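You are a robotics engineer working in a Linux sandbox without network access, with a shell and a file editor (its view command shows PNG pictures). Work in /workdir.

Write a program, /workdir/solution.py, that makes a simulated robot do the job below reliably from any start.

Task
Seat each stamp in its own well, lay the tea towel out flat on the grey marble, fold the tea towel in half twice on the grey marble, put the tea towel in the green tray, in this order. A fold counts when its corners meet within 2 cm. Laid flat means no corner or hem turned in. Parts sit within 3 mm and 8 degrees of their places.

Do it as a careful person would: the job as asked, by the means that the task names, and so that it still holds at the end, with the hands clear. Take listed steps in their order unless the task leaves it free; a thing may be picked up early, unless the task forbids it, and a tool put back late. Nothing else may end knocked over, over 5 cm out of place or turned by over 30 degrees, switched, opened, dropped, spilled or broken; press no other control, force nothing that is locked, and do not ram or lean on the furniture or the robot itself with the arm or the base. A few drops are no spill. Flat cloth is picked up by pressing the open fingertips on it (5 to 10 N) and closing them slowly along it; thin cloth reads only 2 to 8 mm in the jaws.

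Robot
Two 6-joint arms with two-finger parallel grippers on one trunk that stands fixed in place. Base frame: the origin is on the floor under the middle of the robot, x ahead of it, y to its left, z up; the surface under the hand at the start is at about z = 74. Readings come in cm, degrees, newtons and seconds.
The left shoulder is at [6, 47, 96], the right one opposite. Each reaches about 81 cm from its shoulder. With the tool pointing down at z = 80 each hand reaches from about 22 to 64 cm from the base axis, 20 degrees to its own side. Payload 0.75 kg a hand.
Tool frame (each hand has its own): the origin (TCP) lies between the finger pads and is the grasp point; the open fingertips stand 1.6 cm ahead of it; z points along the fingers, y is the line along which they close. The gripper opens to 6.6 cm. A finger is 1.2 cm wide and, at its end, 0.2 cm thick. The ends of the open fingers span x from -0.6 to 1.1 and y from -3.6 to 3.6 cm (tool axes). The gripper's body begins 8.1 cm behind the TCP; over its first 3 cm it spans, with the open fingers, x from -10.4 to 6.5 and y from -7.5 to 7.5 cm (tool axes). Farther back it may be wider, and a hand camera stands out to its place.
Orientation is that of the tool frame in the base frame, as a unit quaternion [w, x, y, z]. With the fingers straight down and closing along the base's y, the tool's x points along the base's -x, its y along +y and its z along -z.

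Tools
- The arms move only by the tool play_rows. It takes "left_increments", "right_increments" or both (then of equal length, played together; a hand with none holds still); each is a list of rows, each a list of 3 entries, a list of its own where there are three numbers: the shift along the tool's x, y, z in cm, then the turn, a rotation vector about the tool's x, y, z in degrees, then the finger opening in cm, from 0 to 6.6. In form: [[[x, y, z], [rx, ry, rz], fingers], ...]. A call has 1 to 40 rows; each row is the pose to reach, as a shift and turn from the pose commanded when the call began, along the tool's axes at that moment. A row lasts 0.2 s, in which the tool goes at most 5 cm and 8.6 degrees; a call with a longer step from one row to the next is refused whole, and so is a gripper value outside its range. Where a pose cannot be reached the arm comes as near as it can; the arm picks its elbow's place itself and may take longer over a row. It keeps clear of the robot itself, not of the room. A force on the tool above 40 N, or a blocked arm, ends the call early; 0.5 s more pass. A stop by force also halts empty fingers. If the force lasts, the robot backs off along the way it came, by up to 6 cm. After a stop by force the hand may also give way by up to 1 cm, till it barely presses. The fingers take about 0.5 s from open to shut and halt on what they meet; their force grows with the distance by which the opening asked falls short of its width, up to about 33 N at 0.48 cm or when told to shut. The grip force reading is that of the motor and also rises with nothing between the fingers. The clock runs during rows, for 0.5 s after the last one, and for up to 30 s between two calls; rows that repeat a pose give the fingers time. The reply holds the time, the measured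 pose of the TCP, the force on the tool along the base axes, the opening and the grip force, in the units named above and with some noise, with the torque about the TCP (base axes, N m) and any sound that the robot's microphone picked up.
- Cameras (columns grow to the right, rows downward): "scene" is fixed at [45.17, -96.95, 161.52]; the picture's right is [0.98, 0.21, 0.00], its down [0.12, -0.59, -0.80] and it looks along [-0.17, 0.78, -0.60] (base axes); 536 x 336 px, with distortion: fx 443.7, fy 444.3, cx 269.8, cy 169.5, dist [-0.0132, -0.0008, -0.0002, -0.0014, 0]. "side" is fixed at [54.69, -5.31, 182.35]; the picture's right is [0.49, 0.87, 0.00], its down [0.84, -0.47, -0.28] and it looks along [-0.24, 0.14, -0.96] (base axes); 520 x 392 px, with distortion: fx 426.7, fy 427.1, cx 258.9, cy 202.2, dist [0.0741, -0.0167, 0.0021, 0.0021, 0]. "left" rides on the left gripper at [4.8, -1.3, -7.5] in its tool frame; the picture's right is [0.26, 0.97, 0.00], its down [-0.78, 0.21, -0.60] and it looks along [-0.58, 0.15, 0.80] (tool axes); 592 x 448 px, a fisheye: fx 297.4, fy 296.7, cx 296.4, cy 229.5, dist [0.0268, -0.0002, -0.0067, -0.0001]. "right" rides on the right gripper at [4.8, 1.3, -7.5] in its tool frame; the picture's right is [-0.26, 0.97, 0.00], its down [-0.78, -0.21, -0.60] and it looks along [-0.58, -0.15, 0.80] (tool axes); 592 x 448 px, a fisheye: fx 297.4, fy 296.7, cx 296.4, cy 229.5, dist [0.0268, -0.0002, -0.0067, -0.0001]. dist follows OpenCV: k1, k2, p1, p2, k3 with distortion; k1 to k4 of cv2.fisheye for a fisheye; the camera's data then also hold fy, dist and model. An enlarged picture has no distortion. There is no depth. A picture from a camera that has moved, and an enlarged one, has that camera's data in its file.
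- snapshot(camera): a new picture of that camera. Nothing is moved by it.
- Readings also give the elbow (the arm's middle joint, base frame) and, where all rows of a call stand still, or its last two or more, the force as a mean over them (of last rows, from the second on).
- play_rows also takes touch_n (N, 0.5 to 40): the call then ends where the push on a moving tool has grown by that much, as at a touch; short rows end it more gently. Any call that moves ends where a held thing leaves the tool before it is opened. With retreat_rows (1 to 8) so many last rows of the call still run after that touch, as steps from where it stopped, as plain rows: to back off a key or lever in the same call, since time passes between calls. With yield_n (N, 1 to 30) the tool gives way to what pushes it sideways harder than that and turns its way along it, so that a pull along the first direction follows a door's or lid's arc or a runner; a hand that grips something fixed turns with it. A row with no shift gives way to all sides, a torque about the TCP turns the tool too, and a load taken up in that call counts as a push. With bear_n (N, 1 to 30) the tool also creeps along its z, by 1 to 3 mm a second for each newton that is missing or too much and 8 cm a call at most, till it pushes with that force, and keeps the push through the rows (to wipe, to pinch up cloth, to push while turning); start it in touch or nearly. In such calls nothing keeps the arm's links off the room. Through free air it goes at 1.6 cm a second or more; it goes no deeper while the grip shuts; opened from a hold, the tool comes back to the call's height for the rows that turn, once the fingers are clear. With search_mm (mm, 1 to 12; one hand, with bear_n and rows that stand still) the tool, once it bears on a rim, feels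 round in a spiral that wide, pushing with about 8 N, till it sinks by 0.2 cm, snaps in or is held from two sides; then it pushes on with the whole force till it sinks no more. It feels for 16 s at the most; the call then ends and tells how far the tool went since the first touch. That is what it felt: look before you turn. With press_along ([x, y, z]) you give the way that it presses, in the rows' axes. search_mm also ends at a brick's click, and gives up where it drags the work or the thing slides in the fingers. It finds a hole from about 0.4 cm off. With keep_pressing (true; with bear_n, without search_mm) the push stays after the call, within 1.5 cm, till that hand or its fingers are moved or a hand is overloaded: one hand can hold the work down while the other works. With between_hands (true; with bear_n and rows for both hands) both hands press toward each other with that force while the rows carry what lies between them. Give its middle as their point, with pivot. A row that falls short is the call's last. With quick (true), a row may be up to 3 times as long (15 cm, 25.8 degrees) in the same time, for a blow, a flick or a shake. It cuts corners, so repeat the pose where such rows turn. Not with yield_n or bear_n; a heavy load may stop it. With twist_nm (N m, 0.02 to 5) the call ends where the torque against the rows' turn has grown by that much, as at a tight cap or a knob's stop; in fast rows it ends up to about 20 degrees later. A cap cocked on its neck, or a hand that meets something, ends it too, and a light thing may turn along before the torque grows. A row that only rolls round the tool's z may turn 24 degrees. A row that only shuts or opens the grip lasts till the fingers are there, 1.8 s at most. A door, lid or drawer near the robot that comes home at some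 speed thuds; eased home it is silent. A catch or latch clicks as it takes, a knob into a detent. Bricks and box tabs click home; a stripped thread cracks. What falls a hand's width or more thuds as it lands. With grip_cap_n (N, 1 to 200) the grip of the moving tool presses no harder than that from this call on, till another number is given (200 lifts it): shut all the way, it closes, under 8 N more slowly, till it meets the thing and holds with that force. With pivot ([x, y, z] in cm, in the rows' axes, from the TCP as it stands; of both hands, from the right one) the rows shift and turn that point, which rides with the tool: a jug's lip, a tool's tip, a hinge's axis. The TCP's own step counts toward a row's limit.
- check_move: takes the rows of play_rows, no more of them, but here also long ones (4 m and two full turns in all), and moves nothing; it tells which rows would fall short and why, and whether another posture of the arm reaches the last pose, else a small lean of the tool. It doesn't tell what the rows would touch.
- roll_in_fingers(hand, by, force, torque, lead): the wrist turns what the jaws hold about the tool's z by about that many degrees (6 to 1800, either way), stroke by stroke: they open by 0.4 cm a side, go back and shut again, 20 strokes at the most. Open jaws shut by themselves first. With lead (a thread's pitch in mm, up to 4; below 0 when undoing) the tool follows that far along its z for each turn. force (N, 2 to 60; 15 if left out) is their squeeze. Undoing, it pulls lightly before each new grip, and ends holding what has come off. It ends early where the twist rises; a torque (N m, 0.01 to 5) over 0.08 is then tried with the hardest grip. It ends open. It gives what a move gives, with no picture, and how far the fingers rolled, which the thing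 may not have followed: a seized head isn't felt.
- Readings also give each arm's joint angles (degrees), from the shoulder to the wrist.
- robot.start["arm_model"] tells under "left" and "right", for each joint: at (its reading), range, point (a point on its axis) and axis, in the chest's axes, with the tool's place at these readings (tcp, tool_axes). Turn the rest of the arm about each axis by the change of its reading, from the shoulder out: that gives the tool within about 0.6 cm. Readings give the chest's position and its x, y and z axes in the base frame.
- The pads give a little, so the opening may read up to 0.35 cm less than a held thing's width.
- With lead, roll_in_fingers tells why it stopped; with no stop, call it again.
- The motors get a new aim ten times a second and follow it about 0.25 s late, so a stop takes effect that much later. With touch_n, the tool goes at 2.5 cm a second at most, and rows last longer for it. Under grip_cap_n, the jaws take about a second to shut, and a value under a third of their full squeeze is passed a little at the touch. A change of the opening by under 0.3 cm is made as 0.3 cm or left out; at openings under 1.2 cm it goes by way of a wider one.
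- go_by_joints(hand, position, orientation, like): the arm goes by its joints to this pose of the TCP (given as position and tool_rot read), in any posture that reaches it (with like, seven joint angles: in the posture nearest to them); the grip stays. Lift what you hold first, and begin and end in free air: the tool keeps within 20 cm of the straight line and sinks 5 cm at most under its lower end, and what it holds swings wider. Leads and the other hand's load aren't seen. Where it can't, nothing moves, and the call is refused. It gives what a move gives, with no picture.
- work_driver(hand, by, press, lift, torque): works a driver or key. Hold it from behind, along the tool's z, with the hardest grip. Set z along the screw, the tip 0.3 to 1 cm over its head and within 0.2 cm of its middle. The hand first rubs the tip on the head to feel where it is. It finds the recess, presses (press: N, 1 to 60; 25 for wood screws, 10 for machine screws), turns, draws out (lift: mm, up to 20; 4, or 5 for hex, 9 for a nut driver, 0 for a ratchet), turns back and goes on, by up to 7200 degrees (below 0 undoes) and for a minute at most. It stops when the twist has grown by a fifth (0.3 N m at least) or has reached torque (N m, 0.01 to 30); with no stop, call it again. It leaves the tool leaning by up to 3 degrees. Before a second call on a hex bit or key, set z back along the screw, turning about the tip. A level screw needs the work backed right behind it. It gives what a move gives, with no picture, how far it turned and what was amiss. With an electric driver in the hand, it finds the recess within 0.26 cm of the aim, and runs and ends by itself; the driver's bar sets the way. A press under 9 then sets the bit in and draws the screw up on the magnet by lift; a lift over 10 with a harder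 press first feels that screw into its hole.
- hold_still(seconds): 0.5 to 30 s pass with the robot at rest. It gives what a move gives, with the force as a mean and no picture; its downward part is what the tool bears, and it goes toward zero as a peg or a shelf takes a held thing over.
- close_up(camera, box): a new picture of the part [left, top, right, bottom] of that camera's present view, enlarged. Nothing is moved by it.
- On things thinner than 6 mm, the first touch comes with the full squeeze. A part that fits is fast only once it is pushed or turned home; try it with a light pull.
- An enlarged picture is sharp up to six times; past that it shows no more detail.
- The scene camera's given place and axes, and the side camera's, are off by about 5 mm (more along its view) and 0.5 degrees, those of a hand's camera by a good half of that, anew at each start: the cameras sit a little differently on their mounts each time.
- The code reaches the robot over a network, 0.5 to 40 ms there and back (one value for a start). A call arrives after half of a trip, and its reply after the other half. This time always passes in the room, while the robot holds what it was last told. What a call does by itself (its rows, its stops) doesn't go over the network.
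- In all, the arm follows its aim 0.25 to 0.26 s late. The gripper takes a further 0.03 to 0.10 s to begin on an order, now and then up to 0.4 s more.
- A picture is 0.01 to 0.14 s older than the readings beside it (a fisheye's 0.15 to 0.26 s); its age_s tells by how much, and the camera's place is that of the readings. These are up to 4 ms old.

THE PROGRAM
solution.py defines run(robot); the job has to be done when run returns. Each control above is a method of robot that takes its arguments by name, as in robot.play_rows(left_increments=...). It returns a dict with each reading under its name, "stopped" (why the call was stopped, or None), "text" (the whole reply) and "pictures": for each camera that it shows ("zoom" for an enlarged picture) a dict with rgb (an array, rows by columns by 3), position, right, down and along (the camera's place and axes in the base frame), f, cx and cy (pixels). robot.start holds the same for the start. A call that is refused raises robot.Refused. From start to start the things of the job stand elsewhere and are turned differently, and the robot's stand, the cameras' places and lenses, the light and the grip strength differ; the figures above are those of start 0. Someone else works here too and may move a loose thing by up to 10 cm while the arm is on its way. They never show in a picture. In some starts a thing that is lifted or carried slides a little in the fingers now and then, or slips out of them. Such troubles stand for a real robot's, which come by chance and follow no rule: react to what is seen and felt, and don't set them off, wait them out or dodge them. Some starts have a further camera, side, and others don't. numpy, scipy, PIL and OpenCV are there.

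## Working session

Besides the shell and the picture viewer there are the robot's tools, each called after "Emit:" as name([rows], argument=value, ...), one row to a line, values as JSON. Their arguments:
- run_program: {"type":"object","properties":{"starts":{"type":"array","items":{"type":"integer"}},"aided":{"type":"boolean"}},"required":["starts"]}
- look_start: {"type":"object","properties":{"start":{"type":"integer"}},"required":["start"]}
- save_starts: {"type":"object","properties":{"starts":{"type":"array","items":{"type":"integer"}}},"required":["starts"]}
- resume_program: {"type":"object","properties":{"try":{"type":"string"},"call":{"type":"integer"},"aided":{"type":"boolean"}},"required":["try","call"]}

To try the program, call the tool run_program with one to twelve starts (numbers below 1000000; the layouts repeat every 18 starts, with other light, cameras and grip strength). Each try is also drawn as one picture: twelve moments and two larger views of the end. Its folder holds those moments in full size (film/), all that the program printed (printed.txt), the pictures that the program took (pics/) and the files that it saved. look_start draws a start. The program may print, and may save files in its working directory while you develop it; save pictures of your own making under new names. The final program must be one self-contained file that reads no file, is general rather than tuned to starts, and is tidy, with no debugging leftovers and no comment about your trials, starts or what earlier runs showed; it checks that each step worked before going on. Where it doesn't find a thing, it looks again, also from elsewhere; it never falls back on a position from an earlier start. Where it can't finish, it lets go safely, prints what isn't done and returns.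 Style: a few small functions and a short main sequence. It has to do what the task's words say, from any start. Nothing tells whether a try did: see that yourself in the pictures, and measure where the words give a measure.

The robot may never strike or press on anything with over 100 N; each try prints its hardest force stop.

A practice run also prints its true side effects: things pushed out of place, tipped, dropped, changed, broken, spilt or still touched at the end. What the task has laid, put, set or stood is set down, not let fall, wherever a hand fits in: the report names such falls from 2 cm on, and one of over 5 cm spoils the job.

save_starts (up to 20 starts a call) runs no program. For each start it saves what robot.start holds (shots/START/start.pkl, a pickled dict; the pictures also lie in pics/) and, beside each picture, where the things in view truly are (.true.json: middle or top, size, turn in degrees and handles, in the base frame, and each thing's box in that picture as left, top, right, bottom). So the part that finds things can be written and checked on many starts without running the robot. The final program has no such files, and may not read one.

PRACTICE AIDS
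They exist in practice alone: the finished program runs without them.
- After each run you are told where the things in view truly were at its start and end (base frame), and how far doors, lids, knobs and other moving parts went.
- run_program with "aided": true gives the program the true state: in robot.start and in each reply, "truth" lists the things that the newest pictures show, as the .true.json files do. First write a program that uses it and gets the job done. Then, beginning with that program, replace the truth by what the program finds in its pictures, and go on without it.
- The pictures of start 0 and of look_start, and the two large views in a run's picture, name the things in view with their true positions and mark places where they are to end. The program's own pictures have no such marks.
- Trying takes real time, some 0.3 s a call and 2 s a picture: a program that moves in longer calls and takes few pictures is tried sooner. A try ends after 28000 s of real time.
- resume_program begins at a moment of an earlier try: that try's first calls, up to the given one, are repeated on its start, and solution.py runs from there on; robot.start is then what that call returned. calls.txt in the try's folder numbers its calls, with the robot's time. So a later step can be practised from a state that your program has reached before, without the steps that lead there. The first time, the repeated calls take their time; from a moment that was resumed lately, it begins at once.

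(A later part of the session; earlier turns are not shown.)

```bash
cd /workdir; cat dev/src/a_core.py
```

```text
"""Seat the biscuit stamps, then spread, fold and put away the tea towel.

Lengths are in cm, angles in degrees, and places in the robot's base frame.
"""
import itertools
from collections import namedtuple

import cv2
import numpy as np
from scipy import ndimage
from scipy.optimize import least_squares, minimize
from scipy.spatial.transform import Rotation as Rot

TABLE = 74.0
HANDS = ("left", "right")
OTHER = {"left": "right", "right": "left"}
SIGN = {"left": -1, "right": 1}
SHOULDER = {"left": np.array([6.0, 47, 96]), "right": np.array([6.0, -47, 96])}
UPPER_ARM, FOREARM, HAND, CRANK = 30.58, 30.0, 19.97, 11.25
LIMITS = np.array([[-175, 175], [-104, 70], [CRANK + 26, 178], [-175, 175], [-105, 126], [-175, 175]])
FINGERTIP = 1.65
OPEN = 6.6


class Trouble(Exception):
    """A step did not work out."""


# ---------------------------------------------------------------- geometry

def vec(*values):
    return np.array(values, float)


def unit(v):
    return np.asarray(v, float) / max(np.linalg.norm(v), 1e-9)


def norm(v):
    return np.linalg.norm(v, axis=-1)


def wrap(angle, period=360):
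    return (angle + period / 2) % period - period / 2


def bearing(v):
    return np.degrees(np.arctan2(v[1], v[0]))


def way(angle):
    return vec(np.cos(np.radians(angle)), np.sin(np.radians(angle)))


def at(point, z):
    return vec(point[0], point[1], z)


def rz(angle):
    return Rot.from_rotvec([0, 0, np.radians(angle)])


def ry(angle):
    return Rot.from_rotvec([0, np.radians(angle), 0])


def tool(yaw, lean=0, toward=None):
    """Fingers down with the camera looking along yaw, then tipped by lean to point toward a bearing."""
    toward = yaw if toward is None else toward
    return rz(toward) * ry(-lean) * rz(yaw - toward) * ry(180)


def heading(hand, point):
    return bearing(np.asarray(point)[:2] - SHOULDER[hand][:2])


def forward(hand, q):
    """Pose of the tool for six joint angles."""
    s = SIGN[hand]
    base = rz(s * q[0])
    fore = base * ry(q[1] + q[2])
    turn = fore * rz(s * q[3]) * ry(q[4]) * rz(s * q[5])
    elbow = SHOULDER[hand] + (base * ry(q[1] + CRANK)).apply([0, 0, UPPER_ARM])
    return elbow + fore.apply([0, 0, FOREARM]) + turn.apply([0, 0, HAND]), turn


def inverse(hand, point, turn, near=None):
    """Joint angles for a pose of the tool, with the wrist as near to a given posture as it can be."""
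    s = SIGN[hand]
    wrist = point - turn.apply([0, 0, HAND]) - SHOULDER[hand]
    span, swing = norm(wrist), bearing(wrist)
    tip = np.degrees(np.arctan2(norm(wrist[:2]), wrist[2]))
    inner, outer = (np.degrees(np.arccos(np.clip((a * a + span * span - b * b) / (2 * a * span), -1, 1)))
                    for a, b in ((UPPER_ARM, FOREARM), (FOREARM, UPPER_ARM)))
    rest = (rz(swing) * ry(tip + outer)).inv() * turn
    along = rest.apply([0, 0, 1])
    roll, bend = bearing(along), np.degrees(np.arccos(np.clip(along[2], -1, 1)))
    postures = []
    for r, b in ((roll, bend), (wrap(roll + 180), -bend)):
        spin = bearing(((rz(r) * ry(b)).inv() * rest).apply([1, 0, 0]))
        postures.append(vec(s * swing, tip - inner - CRANK, inner + outer + CRANK, s * r, b, s * spin))
    return min(postures, key=lambda q: abs(q[3]) if near is None else np.abs(q - near)[3:].sum())


def room(hand, point, turn):
    """How many degrees the tightest joint has left at this pose."""
    q = inverse(hand, point, turn)
    return min((q - LIMITS[:, 0]).min(), (LIMITS[:, 1] - q).min())


def upright(hand, point, yaw=None, least=0):
    """The most upright turn of the tool with which the hand reaches the point."""
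    toward = heading(hand, point)
    turns = [tool(toward if yaw is None else yaw, lean, toward) for lean in np.arange(least, 120, 2)]
    return next((turn for turn in turns if room(hand, point, turn) >= 5), turns[0])


def droop(q, sense):
    """How far short of their commands friction and weight leave joints that last moved in this sense."""
    levers = np.sin(np.radians([q[1] + CRANK, q[1] + q[2], q[1] + q[2] + q[4]]))
    rising = vec(-0.16, 0.7 * levers[0] - 0.2, -0.15, -0.06, -0.15, -0.22)
    falling = vec(0.16, 0.25 + levers @ [1.65, 1.2, 0.3], 0.75, 0.06, 0.3, 0.22)
    return (rising + falling + sense * (rising - falling)) / 2


# ---------------------------------------------------------------- the robot

class Arms:
    """The robot, driven by the true poses of its tools rather than by the motors' readings."""

    def __init__(self, robot):
        self.robot, self.read = robot, dict(robot.start)
        self.error = {h: np.zeros(12) for h in HANDS}
        self.grip = {h: OPEN for h in HANDS}
        self.sense = {h: np.zeros(6) for h in HANDS}
        self.sent, self.aim, self.moving = {}, {}, False
        for hand in HANDS:
            self.forget_aim(hand)

    def motor_pose(self, hand):
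        w, x, y, z = self.read[hand + "_tool_rot"]
        return vec(*self.read[hand + "_position"]), Rot.from_quat([x, y, z, w])

    def motor_joints(self, hand):
        return inverse(hand, *self.motor_pose(hand), np.delete(self.read[hand + "_joint angles"], 2))

    def joints(self, hand):
        return self.motor_joints(hand) + self.error[hand][:6]

    def pose(self, hand):
        return forward(hand, self.joints(hand))

    def goal(self, hand):
        return forward(hand, self.aim[hand])

    def gap(self, hand):
        return self.read[hand + "_finger_gap"]

    def forget_aim(self, hand):
        """The robot has dropped its command for the place where the hand now is."""
        self.sent[hand], self.aim[hand] = self.motor_joints(hand), self.joints(hand)

    def recover_aim(self, hand):
        """Tell the robot's present command from where the hand hangs after a move through free air."""
        self.aim[hand] = self.joints(hand)
        self.sent[hand] = self.motor_joints(hand) - droop(self.aim[hand], self.sense[hand])

    def call(self, control, **arguments):
        reply = getattr(self.robot, control)(**arguments)
        self.read.update(reply)
        self.moving = control != "hold_still"
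        return reply

    def wait(self, seconds=0.5):
        self.call("hold_still", seconds=seconds)

    def command(self, hand, q, before):
        """Motor angles that bring the joints from before to q."""
        change = q - before
        self.sense[hand] = np.where(np.abs(change) > 0.02, np.sign(change), self.sense[hand])
        return q - self.error[hand][:6] - droop(q, self.sense[hand])

    def send(self, rows, **options):
        """Play rows of motor angles and opening. False if the robot stopped early."""
        table = {h: np.vstack([np.r_[self.sent[h], self.grip[h]], rows[h]]) for h in rows}
        parts = 1
        for hand, t in table.items():
            poses = [forward(hand, q) for q in t]
            steps = [max(norm(b[0] - a[0]) / 4.4, np.degrees((a[1].inv() * b[1]).magnitude()) / 7.6) for a, b in zip(poses, poses[1:])]
            parts = np.maximum(parts, np.maximum(steps, np.abs(np.diff(t, axis=0)).max(1) / 15))
        ticks = np.r_[0, np.cumsum(np.ceil(parts))]
        for first in np.arange(0, ticks[-1], 40):
            now = np.arange(first + 1, min(first + 40, ticks[-1]) + 1)
            increments = {}
            for hand, t in table.items():
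                origin, axes = forward(hand, self.sent[hand])
                increments[hand + "_increments"] = played = []
                for row in np.transpose([np.interp(now, ticks, column) for column in t.T]):
                    point, turn = forward(hand, row)
                    played.append([axes.inv().apply(point - origin).tolist(),
                                   np.degrees((axes.inv() * turn).as_rotvec()).tolist(), float(np.clip(row[6], 0, OPEN))])
                self.sent[hand], self.grip[hand] = row[:6], row[6]
            reply = self.call("play_rows", **increments, **options)
            cut = bool(reply["stopped"]) or "out of reach" in reply["text"]
            if cut or "bear_n" in options:
                for hand in rows:
                    self.forget_aim(hand)
            if cut:
                return False
        return True

    def follow(self, paths, step=2.5, **options):
        """Take the hands together along straight lines through (point, turn, opening); None keeps a value."""
        last = {h: (*self.goal(h), self.grip[h]) for h in paths}
        rows = {h: [] for h in paths}
        for stage in zip(*paths.values()):
            ends = {h: [old if new is None else new for new, old in zip(stop, last[h])] for h, stop in zip(paths, stage)}
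            swings = {h: (last[h][1].inv() * ends[h][1]).as_rotvec() for h in paths}
            count = int(np.ceil(max(max(norm(ends[h][0] - last[h][0]) / step, np.degrees(norm(swings[h])) / 7, 0.5)
                                    for h in paths)))
            for hand, share in itertools.product(paths, np.arange(1, count + 1) / count):
                (p0, turn, g0), (p1, _, g1) = last[hand], ends[hand]
                q = inverse(hand, p0 + share * (p1 - p0), turn * Rot.from_rotvec(share * swings[hand]), self.aim[hand])
                rows[hand].append(np.r_[self.command(hand, q, self.aim[hand]), g0 + share * (g1 - g0)])
                self.aim[hand] = q
            last = ends
        return self.send(rows, **options)

    def move(self, hand, point=None, turn=None, grip=None, **options):
        return self.follow({hand: [(point, turn, grip)]}, **options)

    def shift(self, hand, by, **options):
        return self.move(hand, self.goal(hand)[0] + by, **options)

    def fingers(self, hand, *openings, **options):
        return self.send({hand: [np.r_[self.sent[hand], g] for g in openings]}, **options)

    def jump(self, hand, point, turn):
        """Go through free air by the joints, which also changes the arm's posture where needed."""
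        q = inverse(hand, point, turn)
        motors = self.command(hand, q, self.joints(hand))
        position, axes = forward(hand, motors)
        try:
            reply = self.call("go_by_joints", hand=hand, position=position.tolist(),
                              orientation=np.roll(axes.as_quat(), 1).tolist(), like=np.insert(motors, 2, 0).tolist())
        except self.robot.Refused:
            return self.move(hand, point, turn)
        self.sent[hand], self.aim[hand] = motors, q
        if reply["stopped"]:
            self.forget_aim(hand)
        return not reply["stopped"]

    def sink(self, hand, point, give=0.55):
        """Go down to a point in stages. False if the hand is held up on the way."""
        start = self.goal(hand)[0]
        stages = max(1, int(np.ceil(norm(point - start) / 1.8)))
        for share in np.arange(1, stages + 1) / stages:
            if not self.move(hand, start + share * (point - start), step=0.7) or self.pose(hand)[0][2] > self.goal(hand)[0][2] + give:
                return False
        return True

    def lower_onto(self, hand, point, turn, within=0.05, tries=3):
        """Come down to a point from just above it, anew and corrected until the hand is really there."""
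        aim, back = point, at(0.6 * way(heading(hand, point) + 135), 1.6)
        for _ in range(tries):
            if not self.follow({hand: [(aim + back, turn, None), (aim + back / 3, None, None), (aim, None, None)]}, step=0.9):
                return False
            miss = point - self.pose(hand)[0]
            if norm(miss * [1, 1, 0.2]) < within:
                break
            aim = aim + 0.8 * miss
        return True

    def park(self, hand):
        point = vec(26, -58 * SIGN[hand], 104)
        self.jump(hand, point, upright(hand, point))

    def look(self, hand, around=None):
        """A picture from a hand's camera, with its true place; enlarged to the given points, if any."""
        if self.moving:
            self.wait()
        if around is None:
            picture = self.robot.snapshot(camera=hand)["pictures"][hand]
        else:
            spots = project(self.camera(hand), around)
            size = vec(*self.robot.start["pictures"][hand]["rgb"].shape[1::-1])
            box = np.r_[np.clip(spots.min(0), 0, size - 40), np.clip(spots.max(0), 40, size)]
            picture = self.robot.close_up(camera=hand, box=box.tolist())["pictures"]["zoom"]
        return corrected(dict(picture, rgb=brightened(picture["rgb"])), hand, self.motor_joints(hand), self.error[hand])

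    def camera(self, hand):
        """Where the hand's camera now is, without taking a picture."""
        first = Arms(self.robot).motor_pose(hand)
        picture = carried(self.robot.start["pictures"][hand], first, self.motor_pose(hand))
        return corrected(picture, hand, self.motor_joints(hand), self.error[hand])


# ---------------------------------------------------------------- cameras

def brightened(rgb):
    """The picture as it is, or smoothed and scaled up if the camera gave it far too little light."""
    level = np.percentile(rgb, 75)
    return rgb if level > 70 else np.uint8(np.minimum(cv2.GaussianBlur(np.float32(rgb), (0, 0), 1) * 160 / max(level, 1), 255))


def carried(camera, old, new):
    """The camera after the frame that it rides on has gone from one pose to another."""
    turn = new[1] * old[1].inv()
    axes = {name: turn.apply(vec(*camera[name])) for name in ("right", "down", "along")}
    return dict(camera, position=new[0] + turn.apply(camera["position"] - old[0]), **axes)


def corrected(camera, hand, q, error):
    """A hand camera's true place, given the errors of the six joints and of its mount."""
    point, turn = forward(hand, q + error[:6])
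    true = point + turn.apply(error[6:9]), turn * Rot.from_rotvec(np.radians(error[9:]))
    return carried(camera, forward(hand, q), true)


def project(camera, points):
    """Pixels at which points show."""
    offset = np.asarray(points, float) - camera["position"]
    x, y, z = (offset @ camera[name] for name in ("right", "down", "along"))
    k = camera.get("dist")
    if camera.get("model") == "fisheye":
        r = np.hypot(x, y) + 1e-9
        t = np.minimum(np.arctan2(r, z), 1.4)
        bent = t * np.polyval([*k[::-1], 1], t * t) / r
        u, v = x * bent, y * bent
    else:
        u, v = x / np.maximum(z, 1e-3), y / np.maximum(z, 1e-3)
        if k is not None:
            r2 = np.minimum(u * u + v * v, 1)
            g = np.polyval([k[4], k[1], k[0], 1], r2)
            u, v = u * g + 2 * k[2] * u * v + k[3] * (r2 + 2 * u * u), v * g + k[2] * (r2 + 2 * v * v) + 2 * k[3] * u * v
    return np.stack([camera["f"] * u + camera["cx"], camera.get("fy", camera["f"]) * v + camera["cy"]], -1)


def grid(low, high, z, scale):
    """Points of a level plane: rows run along x and columns along y, scale to the cm."""
    x, y = np.meshgrid(np.arange(low[0], high[0], 1 / scale), np.arange(low[1], high[1], 1 / scale), indexing="ij")
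    return np.dstack([x, y, np.full_like(x, z)])


def redraw(camera, points):
    """The colours that the picture shows at a grid of points; black outside of it."""
    spots = project(camera, points).astype(np.float32)
    return cv2.remap(np.asarray(camera["rgb"]), spots[..., 0], spots[..., 1], cv2.INTER_LINEAR)


def blueness(rgb):
    return np.log((rgb[..., 2] + 8.0) / (rgb[..., 0] + 8.0))


# ---------------------------------------------------------------- calibration

CALIBRATION_VIEWS = [(32, 4, 93, 0, 0), (42, 10, 94, 85, 0), (50, 5, 96, 0, 30),
                     (44, 9, 90, -85, 10), (36, 12, 101, 40, 0), (46, 0, 92, -40, 20)]


def table_marks(picture):
    """Distinct spots in the grain of the worktop: their places and their looks."""
    centre = picture["position"]
    points = grid(centre - 30, centre + 30, TABLE, 8)
    rgb = redraw(picture, points)
    grey = np.log(rgb.mean(2, dtype=np.float32) + 10)
    grain = np.uint8(np.clip(128 + 700 * (cv2.GaussianBlur(grey, (0, 0), 1) - cv2.GaussianBlur(grey, (0, 0), 10)), 0, 255))
    plain = (rgb.min(2) > 40) & (np.abs(blueness(rgb)) < 0.7) & (norm((points - centre)[..., :2]) < 1.7 * (centre[2] - TABLE))
    sift = cv2.SIFT_create(1500, contrastThreshold=0.015)
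    found = sift.detect(grain, cv2.erode(np.uint8(plain), np.ones((13, 13))))
    marks, looks = sift.compute(grain, [cv2.KeyPoint(*spot, size, 0, 0, octave)
                                        for spot, size, octave in {(m.pt, m.size, m.octave) for m in found}])
    return points[0, 0] + np.reshape([[m.pt[1] / 8, m.pt[0] / 8, 0] for m in marks], (-1, 3)), looks


def same_marks(first, second):
    """Places of the marks that two pictures share."""
    (here, a), (there, b) = first, second
    if min(len(here), len(there)) < 5:
        return here[:0], there[:0]
    unlike = (a * a).sum(1)[:, None] + (b * b).sum(1) - 2 * a @ b.T
    unlike[norm(here[:, None] - there) > 7] = 1e9
    best, two = unlike.argmin(1), np.partition(unlike, 1, axis=1)
    sure = (two[:, 0] < 0.55 * two[:, 1]) & (two[:, 1] < 1e9) & (unlike.argmin(0)[best] == np.arange(len(best)))
    return here[sure], there[best[sure]]


def fit_errors(views):
    """Joint and mount errors of both arms that make all views agree, and how many marks then do."""
    pairs = [(i, j, *same_marks(views[i][3], views[j][3])) for i, j in itertools.combinations(range(len(views)), 2)]
    spread = np.tile([1.5, 1, 1, 4, 2, 4] + [0.3] * 6, 2)

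    def misses(errors):
        seen = [(picture, corrected(picture, hand, q, errors.reshape(2, 12)[HANDS.index(hand)])) for hand, q, picture, _ in views]
        turns = [np.linalg.solve(*([c["right"], c["down"], c["along"]] for c in pair)) for pair in seen]

        def on_table(i, marks):
            rays, eye = (marks - seen[i][0]["position"]) @ turns[i], seen[i][1]["position"]
            return eye[:2] + rays[:, :2] * (TABLE - eye[2]) / rays[:, 2:]
        return np.vstack([on_table(i, a) - on_table(j, b) for i, j, a, b in pairs])

    errors = np.zeros(24)
    for tolerance in (3, 1.5, 0.7, 0.3, 0.15, 0.1, 0.1):
        trust = 1 / np.sqrt(1 + (norm(misses(errors)) / tolerance) ** 2)[:, None]
        errors = least_squares(lambda e: np.r_[(trust * misses(e)).ravel(), 0.3 * e / spread], errors, max_nfev=3).x
    return errors.reshape(2, 12), int((norm(misses(errors)) < 0.25).sum())


def calibrate(arms):
    """Learn how the tools truly stand, from views of the worktop in varied postures."""
    views = []
    arms.park("right")
    for extra in (0, 8):
        for hand in HANDS:
            for x, y, z, spin, lean in CALIBRATION_VIEWS:
                point = vec(x, -SIGN[hand] * (y + extra) + 8, z + extra / 2)
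                arms.jump(hand, point, upright(hand, point, heading(hand, point) + spin, lean))
                picture = arms.look(hand)
                views.append((hand, arms.motor_joints(hand), picture, table_marks(picture)))
            arms.park(hand)
        errors, agreeing = fit_errors(views)
        if agreeing > 300:
            arms.error = dict(zip(HANDS, errors))
            for hand in HANDS:
                arms.aim[hand] = arms.joints(hand)
            return [corrected(picture, hand, q, arms.error[hand]) for hand, q, picture, _ in views]
    raise Trouble("the hand cameras could not be calibrated")
```

```bash
cd /workdir; cat dev/src/d_clothsee.py dev/src/e_cloth.py
```

```text
# ---------------------------------------------------------------- seeing marble, tray and towel

MARBLE, TRAY, TRAY_RIM, TRAY_FLOOR = vec(38, 50), vec(27, 20.5), TABLE + 2.2, TABLE + 0.4
LENGTH, WIDTH, BLUE_STRIPE, WHITE_STRIPE = 44.0, 30.2, 3.2, 1.2
WORKTOP = vec(12, -40), vec(72, 80)
SCALE = 6

Corner = namedtuple("Corner", "score place along across sense")


def disc(radius):
    return cv2.getStructuringElement(cv2.MORPH_ELLIPSE, (2 * round(radius * SCALE) + 1,) * 2)


def largest(mask):
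    parts, count = ndimage.label(mask)
    return parts == 1 + np.argmax(np.bincount(parts.ravel(), minlength=2)[1:])


def rectangle(places):
    """Middle, size and bearing of the long side of the smallest rectangle round some places."""
    middle, size, angle = cv2.minAreaRect(np.float32(places[:, :2]))
    return vec(*middle), vec(max(size), min(size)), wrap(angle + 90 * (size[1] > size[0]), 180)


def see_marble(picture):
    """Middle of the marble, as the oblong with the best border of grey against wood, and that border's contrast."""
    points = grid(*WORKTOP, TABLE, SCALE)
    rgb = redraw(picture, points)
    warmth = np.where(rgb.max(2) > 40, np.clip(-blueness(rgb), -0.05, 0.45), 0.15)
    rows, columns = np.int32(MARBLE * SCALE)
    border = np.pad(np.pad(np.zeros((rows - 2 * SCALE, columns - 2 * SCALE)), SCALE, constant_values=-1), SCALE, constant_values=1)
    contrast = cv2.filter2D(warmth, -1, border - border.mean() * np.abs(border) / np.abs(border).mean()) / (border > 0).sum()
    return points[np.unravel_index(contrast.argmax(), contrast.shape)][:2], contrast.max()


def see_tray(picture):
    """Middle, size and bearing of the largest green thing; None if there is none."""
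    points = grid(*WORKTOP, TRAY_RIM, SCALE)
    red, green, blue = np.moveaxis(np.log(cv2.GaussianBlur(redraw(picture, points), (0, 0), 1) + np.float32(8)), 2, 0)
    mask = ndimage.binary_opening((green - red > 0.17) & (green - blue > 0.12 * (green - red)), disc(0.2))
    mask &= largest(cv2.dilate(np.uint8(mask), disc(1.5)))
    return rectangle(points[mask]) if mask.sum() > 60 * SCALE ** 2 else None


class Towel:
    """The towel on the worktop, between two corners of a box, as pictures of equal bands of that box show it."""

    def __init__(self, pictures, low, high, height=TABLE):
        self.points = grid(low, high, height + 0.1, SCALE)
        bands = map(redraw, pictures, np.array_split(self.points, len(pictures)))
        self.rgb = cv2.GaussianBlur(np.vstack(list(bands)), (0, 0), 0.7)
        level = np.log(self.rgb + np.float32(8))
        tint = np.minimum(level[..., 2] - level[..., 0], 3 * (level[..., 2] - level[..., 1]))
        grey = (np.abs(tint) < 0.25) & (self.rgb.min(2) > 40)
        cast, light = (np.median(values[grey]) if grey.any() else 0 for values in (tint, self.rgb.max(2)))
        self.hidden = ndimage.binary_opening((self.rgb.max(2) <= 0.45 * light) & (tint < cast + 0.4), disc(0.4))
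        blue = ndimage.binary_opening((tint > cast + 0.25) & (level[..., 1] > level[..., 0]) & ~self.hidden, disc(0.3))
        self.shape = ndimage.binary_fill_holes(largest(cv2.morphologyEx(np.uint8(blue), cv2.MORPH_CLOSE, disc(1.2))))
        self.blue = blue & self.shape
        self.places = self.points[self.shape][:, :2]
        if len(self.places) < 5 * SCALE ** 2:
            raise Trouble("the towel is not where it was expected")
        self.edge = max(cv2.findContours(np.uint8(self.shape), cv2.RETR_EXTERNAL, cv2.CHAIN_APPROX_NONE)[0], key=len)[:, 0, ::-1]
        self.outline = self.points[tuple(self.edge.T)][:, :2]

    def corners(self):
        """What looks most like corners of its blue part, best first, with the ways along the long and the short side."""
        u, v = np.meshgrid(np.arange(-2.9, 7, 0.4), np.arange(-1.9, 4, 0.4), indexing="ij")
        inside = (u > 0) & (v > 0)
        stripe = inside & (u % (BLUE_STRIPE + WHITE_STRIPE) < BLUE_STRIPE)
        near = np.exp(-np.hypot(u, v) / 4)
        weights = sum(share * part * near / near[part].sum() for share, part in ((1, stripe), (-0.3, inside & ~stripe), (-1.5, ~inside)))
        blue = np.pad(np.float32(self.blue), 9 * SCALE)
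        covered = np.pad(np.float32(self.shape | self.hidden), 9 * SCALE, constant_values=1)
        turns, scores = list(itertools.product(range(0, 360, 6), (90, -90))), []
        for angle, side in turns:
            offsets = np.int32(np.round(SCALE * (u[..., None] * way(angle) + v[..., None] * way(angle + side) + 9)))
            scores.append(sum(image[tuple(np.moveaxis(self.edge[:, None] + offsets[part], 2, 0))] @ weights[part]
                              for image, part in ((blue, inside), (covered, ~inside))))
        scores, places, found = np.array(scores), self.outline, []
        while scores.max() > 0.3:
            turn, spot = np.unravel_index(scores.argmax(), scores.shape)
            found.append(Corner(scores.max(), places[spot], way(turns[turn][0]), way(sum(turns[turn])), turns[turn][1] // 90))
            scores[:, norm(places - places[spot]) < 4] = 0
        return found

    def frame(self, facing=90):
        """Middle and size of the rectangle round its blue part, and the ways along the long and the short side."""
        middle, size, angle = rectangle(self.places)
        angle = wrap(angle - facing, 180) + facing
        return middle, size, way(angle), way(angle - 90)

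    def quadrilateral(self, facing=90):
        """Where straight lines along its four sides meet, in order round it, a long side first."""
        middle, size, along, across = self.frame(facing)
        lines = []
        for out, (reach, half) in zip((along, across, -along, -across), itertools.cycle((size / 2, size[::-1] / 2))):
            side = way(bearing(out) + 90)
            depth, place = (self.outline - middle) @ out, (self.outline - middle) @ side
            near = (depth > max(reach - 4, 0)) & (np.abs(place) < half - 2)
            slope, offset = np.polyfit(place[near], depth[near], 1) if near.sum() > 10 else (0, reach)
            lines.append(np.r_[out - slope * side, offset])
        return np.array([middle + np.linalg.solve([a[:2], b[:2]], [a[2], b[2]]) for a, b in zip(lines, np.roll(lines, -1, 0))])

    def misfit(self, length, width):
        """By how many cm, at worst, it differs from a whole rectangle of this size."""
        tips = self.quadrilateral()
        sides = norm(np.roll(tips, -1, 0) - tips) - [length, width, length, width]
        bulges = [cv2.pointPolygonTest(np.float32(tips), place.tolist(), True) for place in self.outline[::3]]
        return max(np.abs(sides).max() / 1.3, np.abs(bulges).max(), max(norm(self.outline - tip).min() for tip in tips))

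    def colours(self, places):
        rows, columns = np.moveaxis((places - self.points[0, 0, :2]) * SCALE, -1, 0).astype(np.float32)
        return np.log(cv2.remap(self.rgb, columns, rows, cv2.INTER_LINEAR) + np.float32(8))

    def hem_end(self):
        """1 if, lying flat, it has its white hem at the left end, else -1."""
        a, b, c, d = self.quadrilateral()
        unlike = []
        for ends, out in (((a, d), unit(a - b)), ((b, c), unit(b - a))):
            line = np.linspace(*ends, 60)[3:-3, None]
            beyond, stripe = (self.colours(line + np.outer(start + vec(0.4, 0.6, 0.8), out)) for start in (0, -BLUE_STRIPE - WHITE_STRIPE))
            unlike.append(np.abs(beyond - stripe).mean())
        return 1 if unlike[0] < unlike[1] else -1

    def white_stripe(self, point, along):
        """The place on the middle line of the white stripe that is nearest to a point."""
        offsets = self.points[self.blue][:, :2] - point
        phases = offsets[norm(offsets) < 6.6] @ along * 2 * np.pi / (BLUE_STRIPE + WHITE_STRIPE)
        taper = np.cos(norm(offsets[norm(offsets) < 6.6]) / 6.6 * np.pi / 2)
        return point + along * np.angle(-taper @ np.exp(1j * phases)) * (BLUE_STRIPE + WHITE_STRIPE) / (2 * np.pi)

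    def middle_across(self, point, along):
        """The place midway between its two edges, in the band of 4 cm that crosses it at a point."""
        across = way(bearing(along) + 90)
        offsets = (self.places[np.abs((self.places - point) @ along) < 2] - point) @ across
        if len(offsets) < 20 * SCALE ** 2:
            raise Trouble("the towel is no longer where it was")
        low, high = np.percentile(offsets, (2, 98))
        return point + across * (low + high) / 2
# ---------------------------------------------------------------- handling cloth

TIPS = vec(0.25, 0, FINGERTIP)
INWARD = {"left": -90, "right": 90}
HEM, INSET = 2.2, 1.2
BLUE_LENGTH = LENGTH - WHITE_STRIPE
SPAN = BLUE_LENGTH - 2 * INSET


def box(middle, half):
    return np.array([at(middle + np.multiply(half, signs), TABLE) for signs in itertools.product((-1, 0, 1), repeat=2)])


def out_of_view(arms, hand, pose, points):
    """By how many pixels points would lie outside of the picture or behind the fingertips, with the tool at this pose."""
    camera = carried(arms.camera(hand), arms.pose(hand), pose)
    tips = project(camera, pose[0] + pose[1].apply([[1.1, -3.3, FINGERTIP], [1.1, 3.3, FINGERTIP]]))
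    spots = project(camera, points)
    return max(0, -3 * spots.min(), (spots[:, 1] - np.polyval(np.polyfit(*tips.T, 1), spots[:, 0])).max())


def overlook(arms, hand, points, yaw=0):
    """A picture of these points, from as low and as nearly overhead as will show them best."""
    centre, yaw, views = points.mean(0)[:2], yaw + 15 * SIGN[hand], []
    for height, back in itertools.product(range(87, 130, 5), range(-2, 24, 3)):
        place = at(centre - back * way(yaw) - max(height - 93, 0) / 2.5 * way(heading(hand, centre)), height)
        turn = upright(hand, place, yaw)
        if room(hand, place, turn) >= 5 and place[0] > 10:
            views.append((out_of_view(arms, hand, (place, turn), points), place, turn))
            if views[-1][0] == 0:
                break
    if not views:
        raise Trouble("there is no place to look from")
    arms.fingers(hand, OPEN)
    arms.jump(hand, *min(views, key=lambda view: view[0])[1:])
    return arms.look(hand, points)


def find_tray(arms, near):
    for offset in ((0, 0), (0, 0), (0, 14), (0, -16), (0, -32)):
        seen = see_tray(overlook(arms, "left", box(near + offset, TRAY / 2 + 3), -90))
        if seen and np.abs(seen[1] - TRAY).max() < 1.5:
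            return seen[0], seen[2]
        near = seen[0] if seen else near
    raise Trouble("the green tray was not found")


class Site:
    """Where the marble and the tray are, and the stretch of marble that the tray leaves free."""

    def __init__(self, arms):
        arms.park("right")
        sightings = []
        for y in (15, 30, 0, -15):
            sightings.append(see_marble(overlook(arms, "left", box(vec(41, y), MARBLE / 2 + 2))))
            self.marble, contrast = max(sightings, key=lambda seen: seen[1])
            if contrast > 0.12:
                break
        self.tray, self.tray_turn = find_tray(arms, self.marble + [0, 32])
        self.edge = self.marble[0] - MARBLE[0] / 2 - 2
        self.low = self.marble[1] - MARBLE[1] / 2
        self.middle = min(self.marble[1], (self.low + placed(box(vec(0, 0), TRAY / 2 - [1, 0]), np.r_[self.tray, 0, self.tray_turn, 0, 0])[:, 1].min()) / 2)

    def off_tray(self, places):
        """How far outside of the tray's rim places are."""
        return (np.abs((places - self.tray) @ np.transpose([way(self.tray_turn), way(self.tray_turn + 90)])) - TRAY / 2).max(-1)

    def is_open(self, spot):
        """Whether the fingers can come down on the worktop here."""
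        return spot[0] > self.edge + 5.6 and spot[1] > self.low + 0.3 and self.off_tray(spot) > 1


def survey(arms, site):
    """The towel as it lies on the marble."""
    if not holds_cloth(arms, "right"):
        arms.park("right")
    pictures = [overlook(arms, "left", box(site.marble + [side * 10.5, 0], (10.5, MARBLE[1] / 2 + 1))) for side in (-1, 1)]
    return Towel(pictures, site.marble - MARBLE / 2 - 6, site.marble + MARBLE / 2 + 6)


def tips_at(hand, point, yaw=None, lean=0):
    """The stop of a path that has the fingertips at a point."""
    turn = upright(hand, point + [0, 0, FINGERTIP], yaw, lean)
    return point - turn.apply(TIPS), turn, None


def carry(arms, paths, step=2.0):
    """Follow paths with cloth in the hands."""
    if not arms.follow(paths, step):
        raise Trouble("the arms were held up")
    if not all(holds_cloth(arms, hand) for hand in paths):
        raise Trouble("the towel slipped out of the fingers")


def holds_cloth(arms, hand):
    return arms.grip[hand] == 0 and arms.gap(hand) > 0.07


def pinch_turn(hand, spot, yaw, towards, least=0):
    """The most upright turn, leaning toward one of these bearings, with which the fingertips reach a spot."""
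    turns = (tool(yaw, lean, toward) for lean in range(least, 36, 2) for toward in towards)
    return next((turn for turn in turns if room(hand, at(spot, TABLE) - turn.apply(TIPS), turn) >= 4), None)


def pinch(arms, hand, spot, turn, width, force=6, thickness=0.3):
    """Press the open fingertips on the cloth and close them along it."""
    slant = width / 2 * abs(turn.apply([0, 1, 0])[2])
    point = at(spot, TABLE + 0.5 + thickness + slant) - turn.apply(TIPS)
    here, over = arms.goal(hand)[0], point + [0, 0, 5]
    arms.follow({hand: [(at(over, max(here[2], over[2])), upright(hand, at(over, max(here[2], over[2]))), width), (over, turn, None)]})
    if not arms.sink(hand, point, 1 + thickness):
        raise Trouble("the fingers met something beside the towel")
    press = dict(bear_n=force, press_along=turn.inv().apply([0, 0, -1]).tolist())
    arms.fingers(hand, *[width] * 5, **press)
    for _ in range(3):
        if arms.fingers(hand, arms.gap(hand) * 2 / 3, arms.gap(hand) / 3, 0, 0, **press):
            break
    arms.grip[hand] = 0


def lift(arms, *hands):
    """Raise the pinched cloth a little. False if a hand comes up empty."""
    arms.follow({hand: [(arms.goal(hand)[0] + [0, 0, 3], None, None)] for hand in hands}, step=1)
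    for hand in HANDS:
        arms.recover_aim(hand)
    return all(holds_cloth(arms, hand) for hand in hands)


def let_go(arms, *hands, ahead=2.0):
    """Open the fingers and draw them off the cloth, over the edge that they held."""
    goals = {hand: arms.goal(hand)[0] for hand in hands}
    arms.follow({hand: [(None, None, 2.0)] * 3 + [(goals[hand] + [ahead, 0, 1.2], None, None)] for hand in hands}, step=0.8)
    arms.follow({hand: [tips_at(hand, goals[hand] + [ahead / 2, -3 * SIGN[hand], 8], yaw_of(arms, hand), 10)[:2] + (OPEN,)] for hand in hands})


def lay(arms, site, lanes, depth, reach, low=1.7, lean=0):
    """Hang the cloth before the worktop and draw it up over the edge until the fingertips are at x = reach."""
    path = [(site.edge + 4, depth + 3), (site.edge - 4, depth + 2), (site.edge - 4, depth - 3.5),
            (site.edge + 2, depth - 6), (reach - 11, low + 3), (reach, low)]
    carry(arms, {hand: [tips_at(hand, vec(x, y, TABLE + z), INWARD[hand], lean) for (x, z), y in zip(path, np.broadcast_to(lane, 6))]
                 for hand, lane in lanes.items()}, step=1.8)


def set_down(arms, site):
    """Lower whatever the hands still hold onto the marble, and open them."""
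    holding = [hand for hand in HANDS if holds_cloth(arms, hand)]
    for hand in HANDS:
        if hand not in holding:
            arms.follow({hand: [(None, None, 3.0), (at(arms.goal(hand)[0], max(arms.goal(hand)[0][2], 88)), None, OPEN)]})
            arms.park(hand)
    if holding:
        places = {"left": vec(38, site.middle + 8), "right": vec(34, site.low + 10)}
        arms.follow({hand: [tips_at(hand, at(places[hand], z), INWARD[hand]) for z in (100, TABLE + 5)] for hand in holding})
        let_go(arms, *holding)


# ---------------------------------------------------------------- spreading the towel

def corner_grip(site, hand, corner, width=3.4):
    """Spot and turn for pinching up the long hem by a corner; None if that is out of reach."""
    spot = corner.place + INSET * corner.along + (width / 2 + BESIDE[0]) * corner.across
    yaw = bearing(corner.along)
    turn = pinch_turn(hand, spot, yaw, [yaw, yaw + 180])
    return (spot, turn) if turn is not None and site.is_open(spot) else None


BESIDE = [0.0]


def take_corner(arms, site, hand, near, reach, suits=lambda corner: True):
    """Pick up the best corner that a close look shows within some cm of a place; gives it, or None."""
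    for width in (3.4, 4.2, 5.0):
        for _ in range(3):
            picture = view_from_above(arms, hand, near, 89 + reach / 2, 0, box(near, reach + 6))
            corners = [c for c in Towel([picture], near - reach - 8, near + reach + 8).corners()
                       if c.score > 0.45 and norm(c.place - near) < reach and suits(c) and corner_grip(site, hand, c, width)]
            if not corners:
                return None
            corner, centred = corners[0], norm(corners[0].place - near) < 4
            near, reach = corner.place, 5
            if centred:
                break
        pinch(arms, hand, *corner_grip(site, hand, corner, width), width, force=2 * width)
        if lift(arms, hand):
            return corner
        arms.fingers(hand, OPEN)
    return None


def take_fold(arms, site, towel):
    """Pinch the towel with the left hand where it comes nearest to the tray."""
    inner = towel.points[cv2.erode(np.uint8(towel.shape), disc(2.5)) > 0][:, :2]
    for spot in sorted(inner[::7], key=site.off_tray):
        turn = pinch_turn("left", spot, site.tray_turn - 90, [-90])
        if turn is not None and site.is_open(spot) and site.off_tray(spot) > 3:
            view_from_above(arms, "left", spot, 90)
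            pinch(arms, "left", spot, turn, 5.5, force=10, thickness=1.5)
            return lift(arms, "left")
    return False


def take_anywhere(arms, site, towel):
    """Pick the towel up with the left hand, by a corner if it shows one and lies clear of the tray."""
    corners = [] if site.off_tray(towel.places).min() < 0.3 else [c for c in towel.corners() if corner_grip(site, "left", c)]
    if not (any(take_corner(arms, site, "left", corner.place, 6) for corner in corners[:2]) or take_fold(arms, site, towel)):
        raise Trouble("the towel could not be picked up")


EDGE_DRAG = [True]


def take_lowest_corner(arms, site):
    """Let the towel hang from the left hand, trail its lower end before the right hand, and take the corner there."""
    lane, tips = max(site.low + 9, 0), arms.goal("left")[0]
    carry(arms, {"left": [tips_at("left", at(tips, TABLE + 28))]}, step=2.5)
    for yaw, height, senses in ((-135, 32, [1]), (45, 32, [1]), (-45, 26, [1]), (-135, 22, [1, -1])):
        arms.park("right")
        trail(arms, site, lane, yaw, height)
        corner = take_corner(arms, site, "right", vec(33, lane + 5), 12, lambda corner: corner.sense in senses)
        if corner:
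            return corner
    raise Trouble("no second corner of the towel was found")


def trail(arms, site, lane, yaw, height):
    start = site.edge - 2.5 if EDGE_DRAG[0] else site.edge + 8
    carry(arms, {"left": [tips_at("left", vec(start + 10, lane, TABLE + 55)), tips_at("left", vec(start, lane, TABLE + 56), yaw)]}, step=3)
    arms.wait(1)
    path = [(start, lane, 45), (start + 12, lane + 4, 42)] * EDGE_DRAG[0] + [(50, lane + 14, height)]
    carry(arms, {"left": [tips_at("left", vec(x, y, TABLE + z), yaw) for x, y, z in path]})


def tips_apart(poses):
    return norm(np.subtract(*[point + turn.apply(TIPS) for point, turn in map(poses, HANDS)]))


def stretch(arms, right, yaws, least, most):
    """Hang the towel between the hands and part them until it is taut; gives their distance then."""
    first = np.clip(tips_apart(arms.pose) - 1, least, most - 3)
    ends = {"right": right, "left": right + [0, first, 0]}
    halfway = {hand: at((arms.goal(hand)[0] + ends[hand]) / 2, TABLE + 24) for hand in HANDS}
    carry(arms, {hand: [(halfway[hand], upright(hand, halfway[hand], yaw_of(arms, hand)), None), tips_at(hand, ends[hand], yaws[hand])] for hand in HANDS})
    for span in np.linspace(first, most, int((most - first) / 1.2) + 2)[1:]:
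        carry(arms, {"left": [tips_at("left", right + [0, span, 0], yaws["left"])], "right": [(None, None, None)]})
        if tips_apart(arms.goal) - tips_apart(arms.pose) > 0.8:
            break
    return tips_apart(arms.pose)


def yaw_of(arms, hand):
    """The yaw that the hand would have if it were set upright."""
    x, y, _, _ = arms.goal(hand)[1].as_quat()
    return wrap(2 * np.degrees(np.arctan2(-x, y)))


def open_triangle(arms, site):
    """Lay the towel down double between the hands, and bring the left hand to the tip of the upper flap."""
    turn = 90 - bearing(arms.goal("left")[0] - arms.goal("right")[0])
    yaws = {"left": yaw_of(arms, "left") + turn, "right": 60}
    span = stretch(arms, vec(40, site.low + 1, TABLE + 32), yaws, 24, 49) - 1
    path = [(54, 30, span), (54, 28, span), (35, 10, span), (site.edge + 7, 2.5, min(span, 41))]
    carry(arms, {hand: [tips_at(hand, vec(x, site.low + 1 + (hand == "left") * width, TABLE + z), yaws[hand]) for x, z, width in path]
                 for hand in HANDS}, step=3.5)
    let_go(arms, "left", ahead=0)
    held = arms.goal("right")[0][:2]

    def suits(corner):
        return corner.sense < 0 and 32 < norm(held - corner.place) < 46 and corner.along @ unit(held - corner.place) > 0.8
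    if not any(take_corner(arms, site, "left", corner.place, 5, suits) for corner in survey(arms, site).corners() if suits(corner)):
        raise Trouble("no long edge of the towel lies free")


def long_edge(site, towel):
    """Two corners with the far long edge between them, if the hands can reach them."""
    corners = [corner for corner in towel.corners() if corner.score > 0.5]
    for left, right in itertools.permutations(corners, 2):
        chord = left.place - right.place
        if (36 < norm(chord) < LENGTH + 1 and chord[1] > 20 and min(right.along @ unit(chord), -left.along @ unit(chord)) > 0.8
                and right.sense > 0 > left.sense and corner_grip(site, "left", left) and corner_grip(site, "right", right)):
            return {"right": right, "left": left}
    return None


def spread(arms, site):
    """Lay the towel out flat; gives how it then lies."""
    for _ in range(ROUNDS[0]):
        towel = survey(arms, site)
        if towel.misfit(BLUE_LENGTH, WIDTH) < 1.0:
            return towel
        try:
            edge = long_edge(site, towel)
            if edge:
                if not all(take_corner(arms, site, hand, corner.place, 4) for hand, corner in edge.items()):
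                    raise Trouble("the corners of the towel were not caught")
            else:
                take_anywhere(arms, site, towel)
                take_lowest_corner(arms, site)
                open_triangle(arms, site)
            right = site.middle - SPAN / 2
            span = stretch(arms, vec(site.edge + 8, right, TABLE + 33), INWARD, 30, SPAN + 0.5)
            lay(arms, site, {"right": right, "left": right + span - 0.6}, WIDTH - HEM - 1.5, site.edge + 30.5, low=1.5)
            let_go(arms, *HANDS)
        except Trouble as trouble:
            print(f"{trouble}; starting anew")
            set_down(arms, site)
    survey(arms, site)
    raise Trouble("the towel could not be laid flat")


ROUNDS = [2]
```

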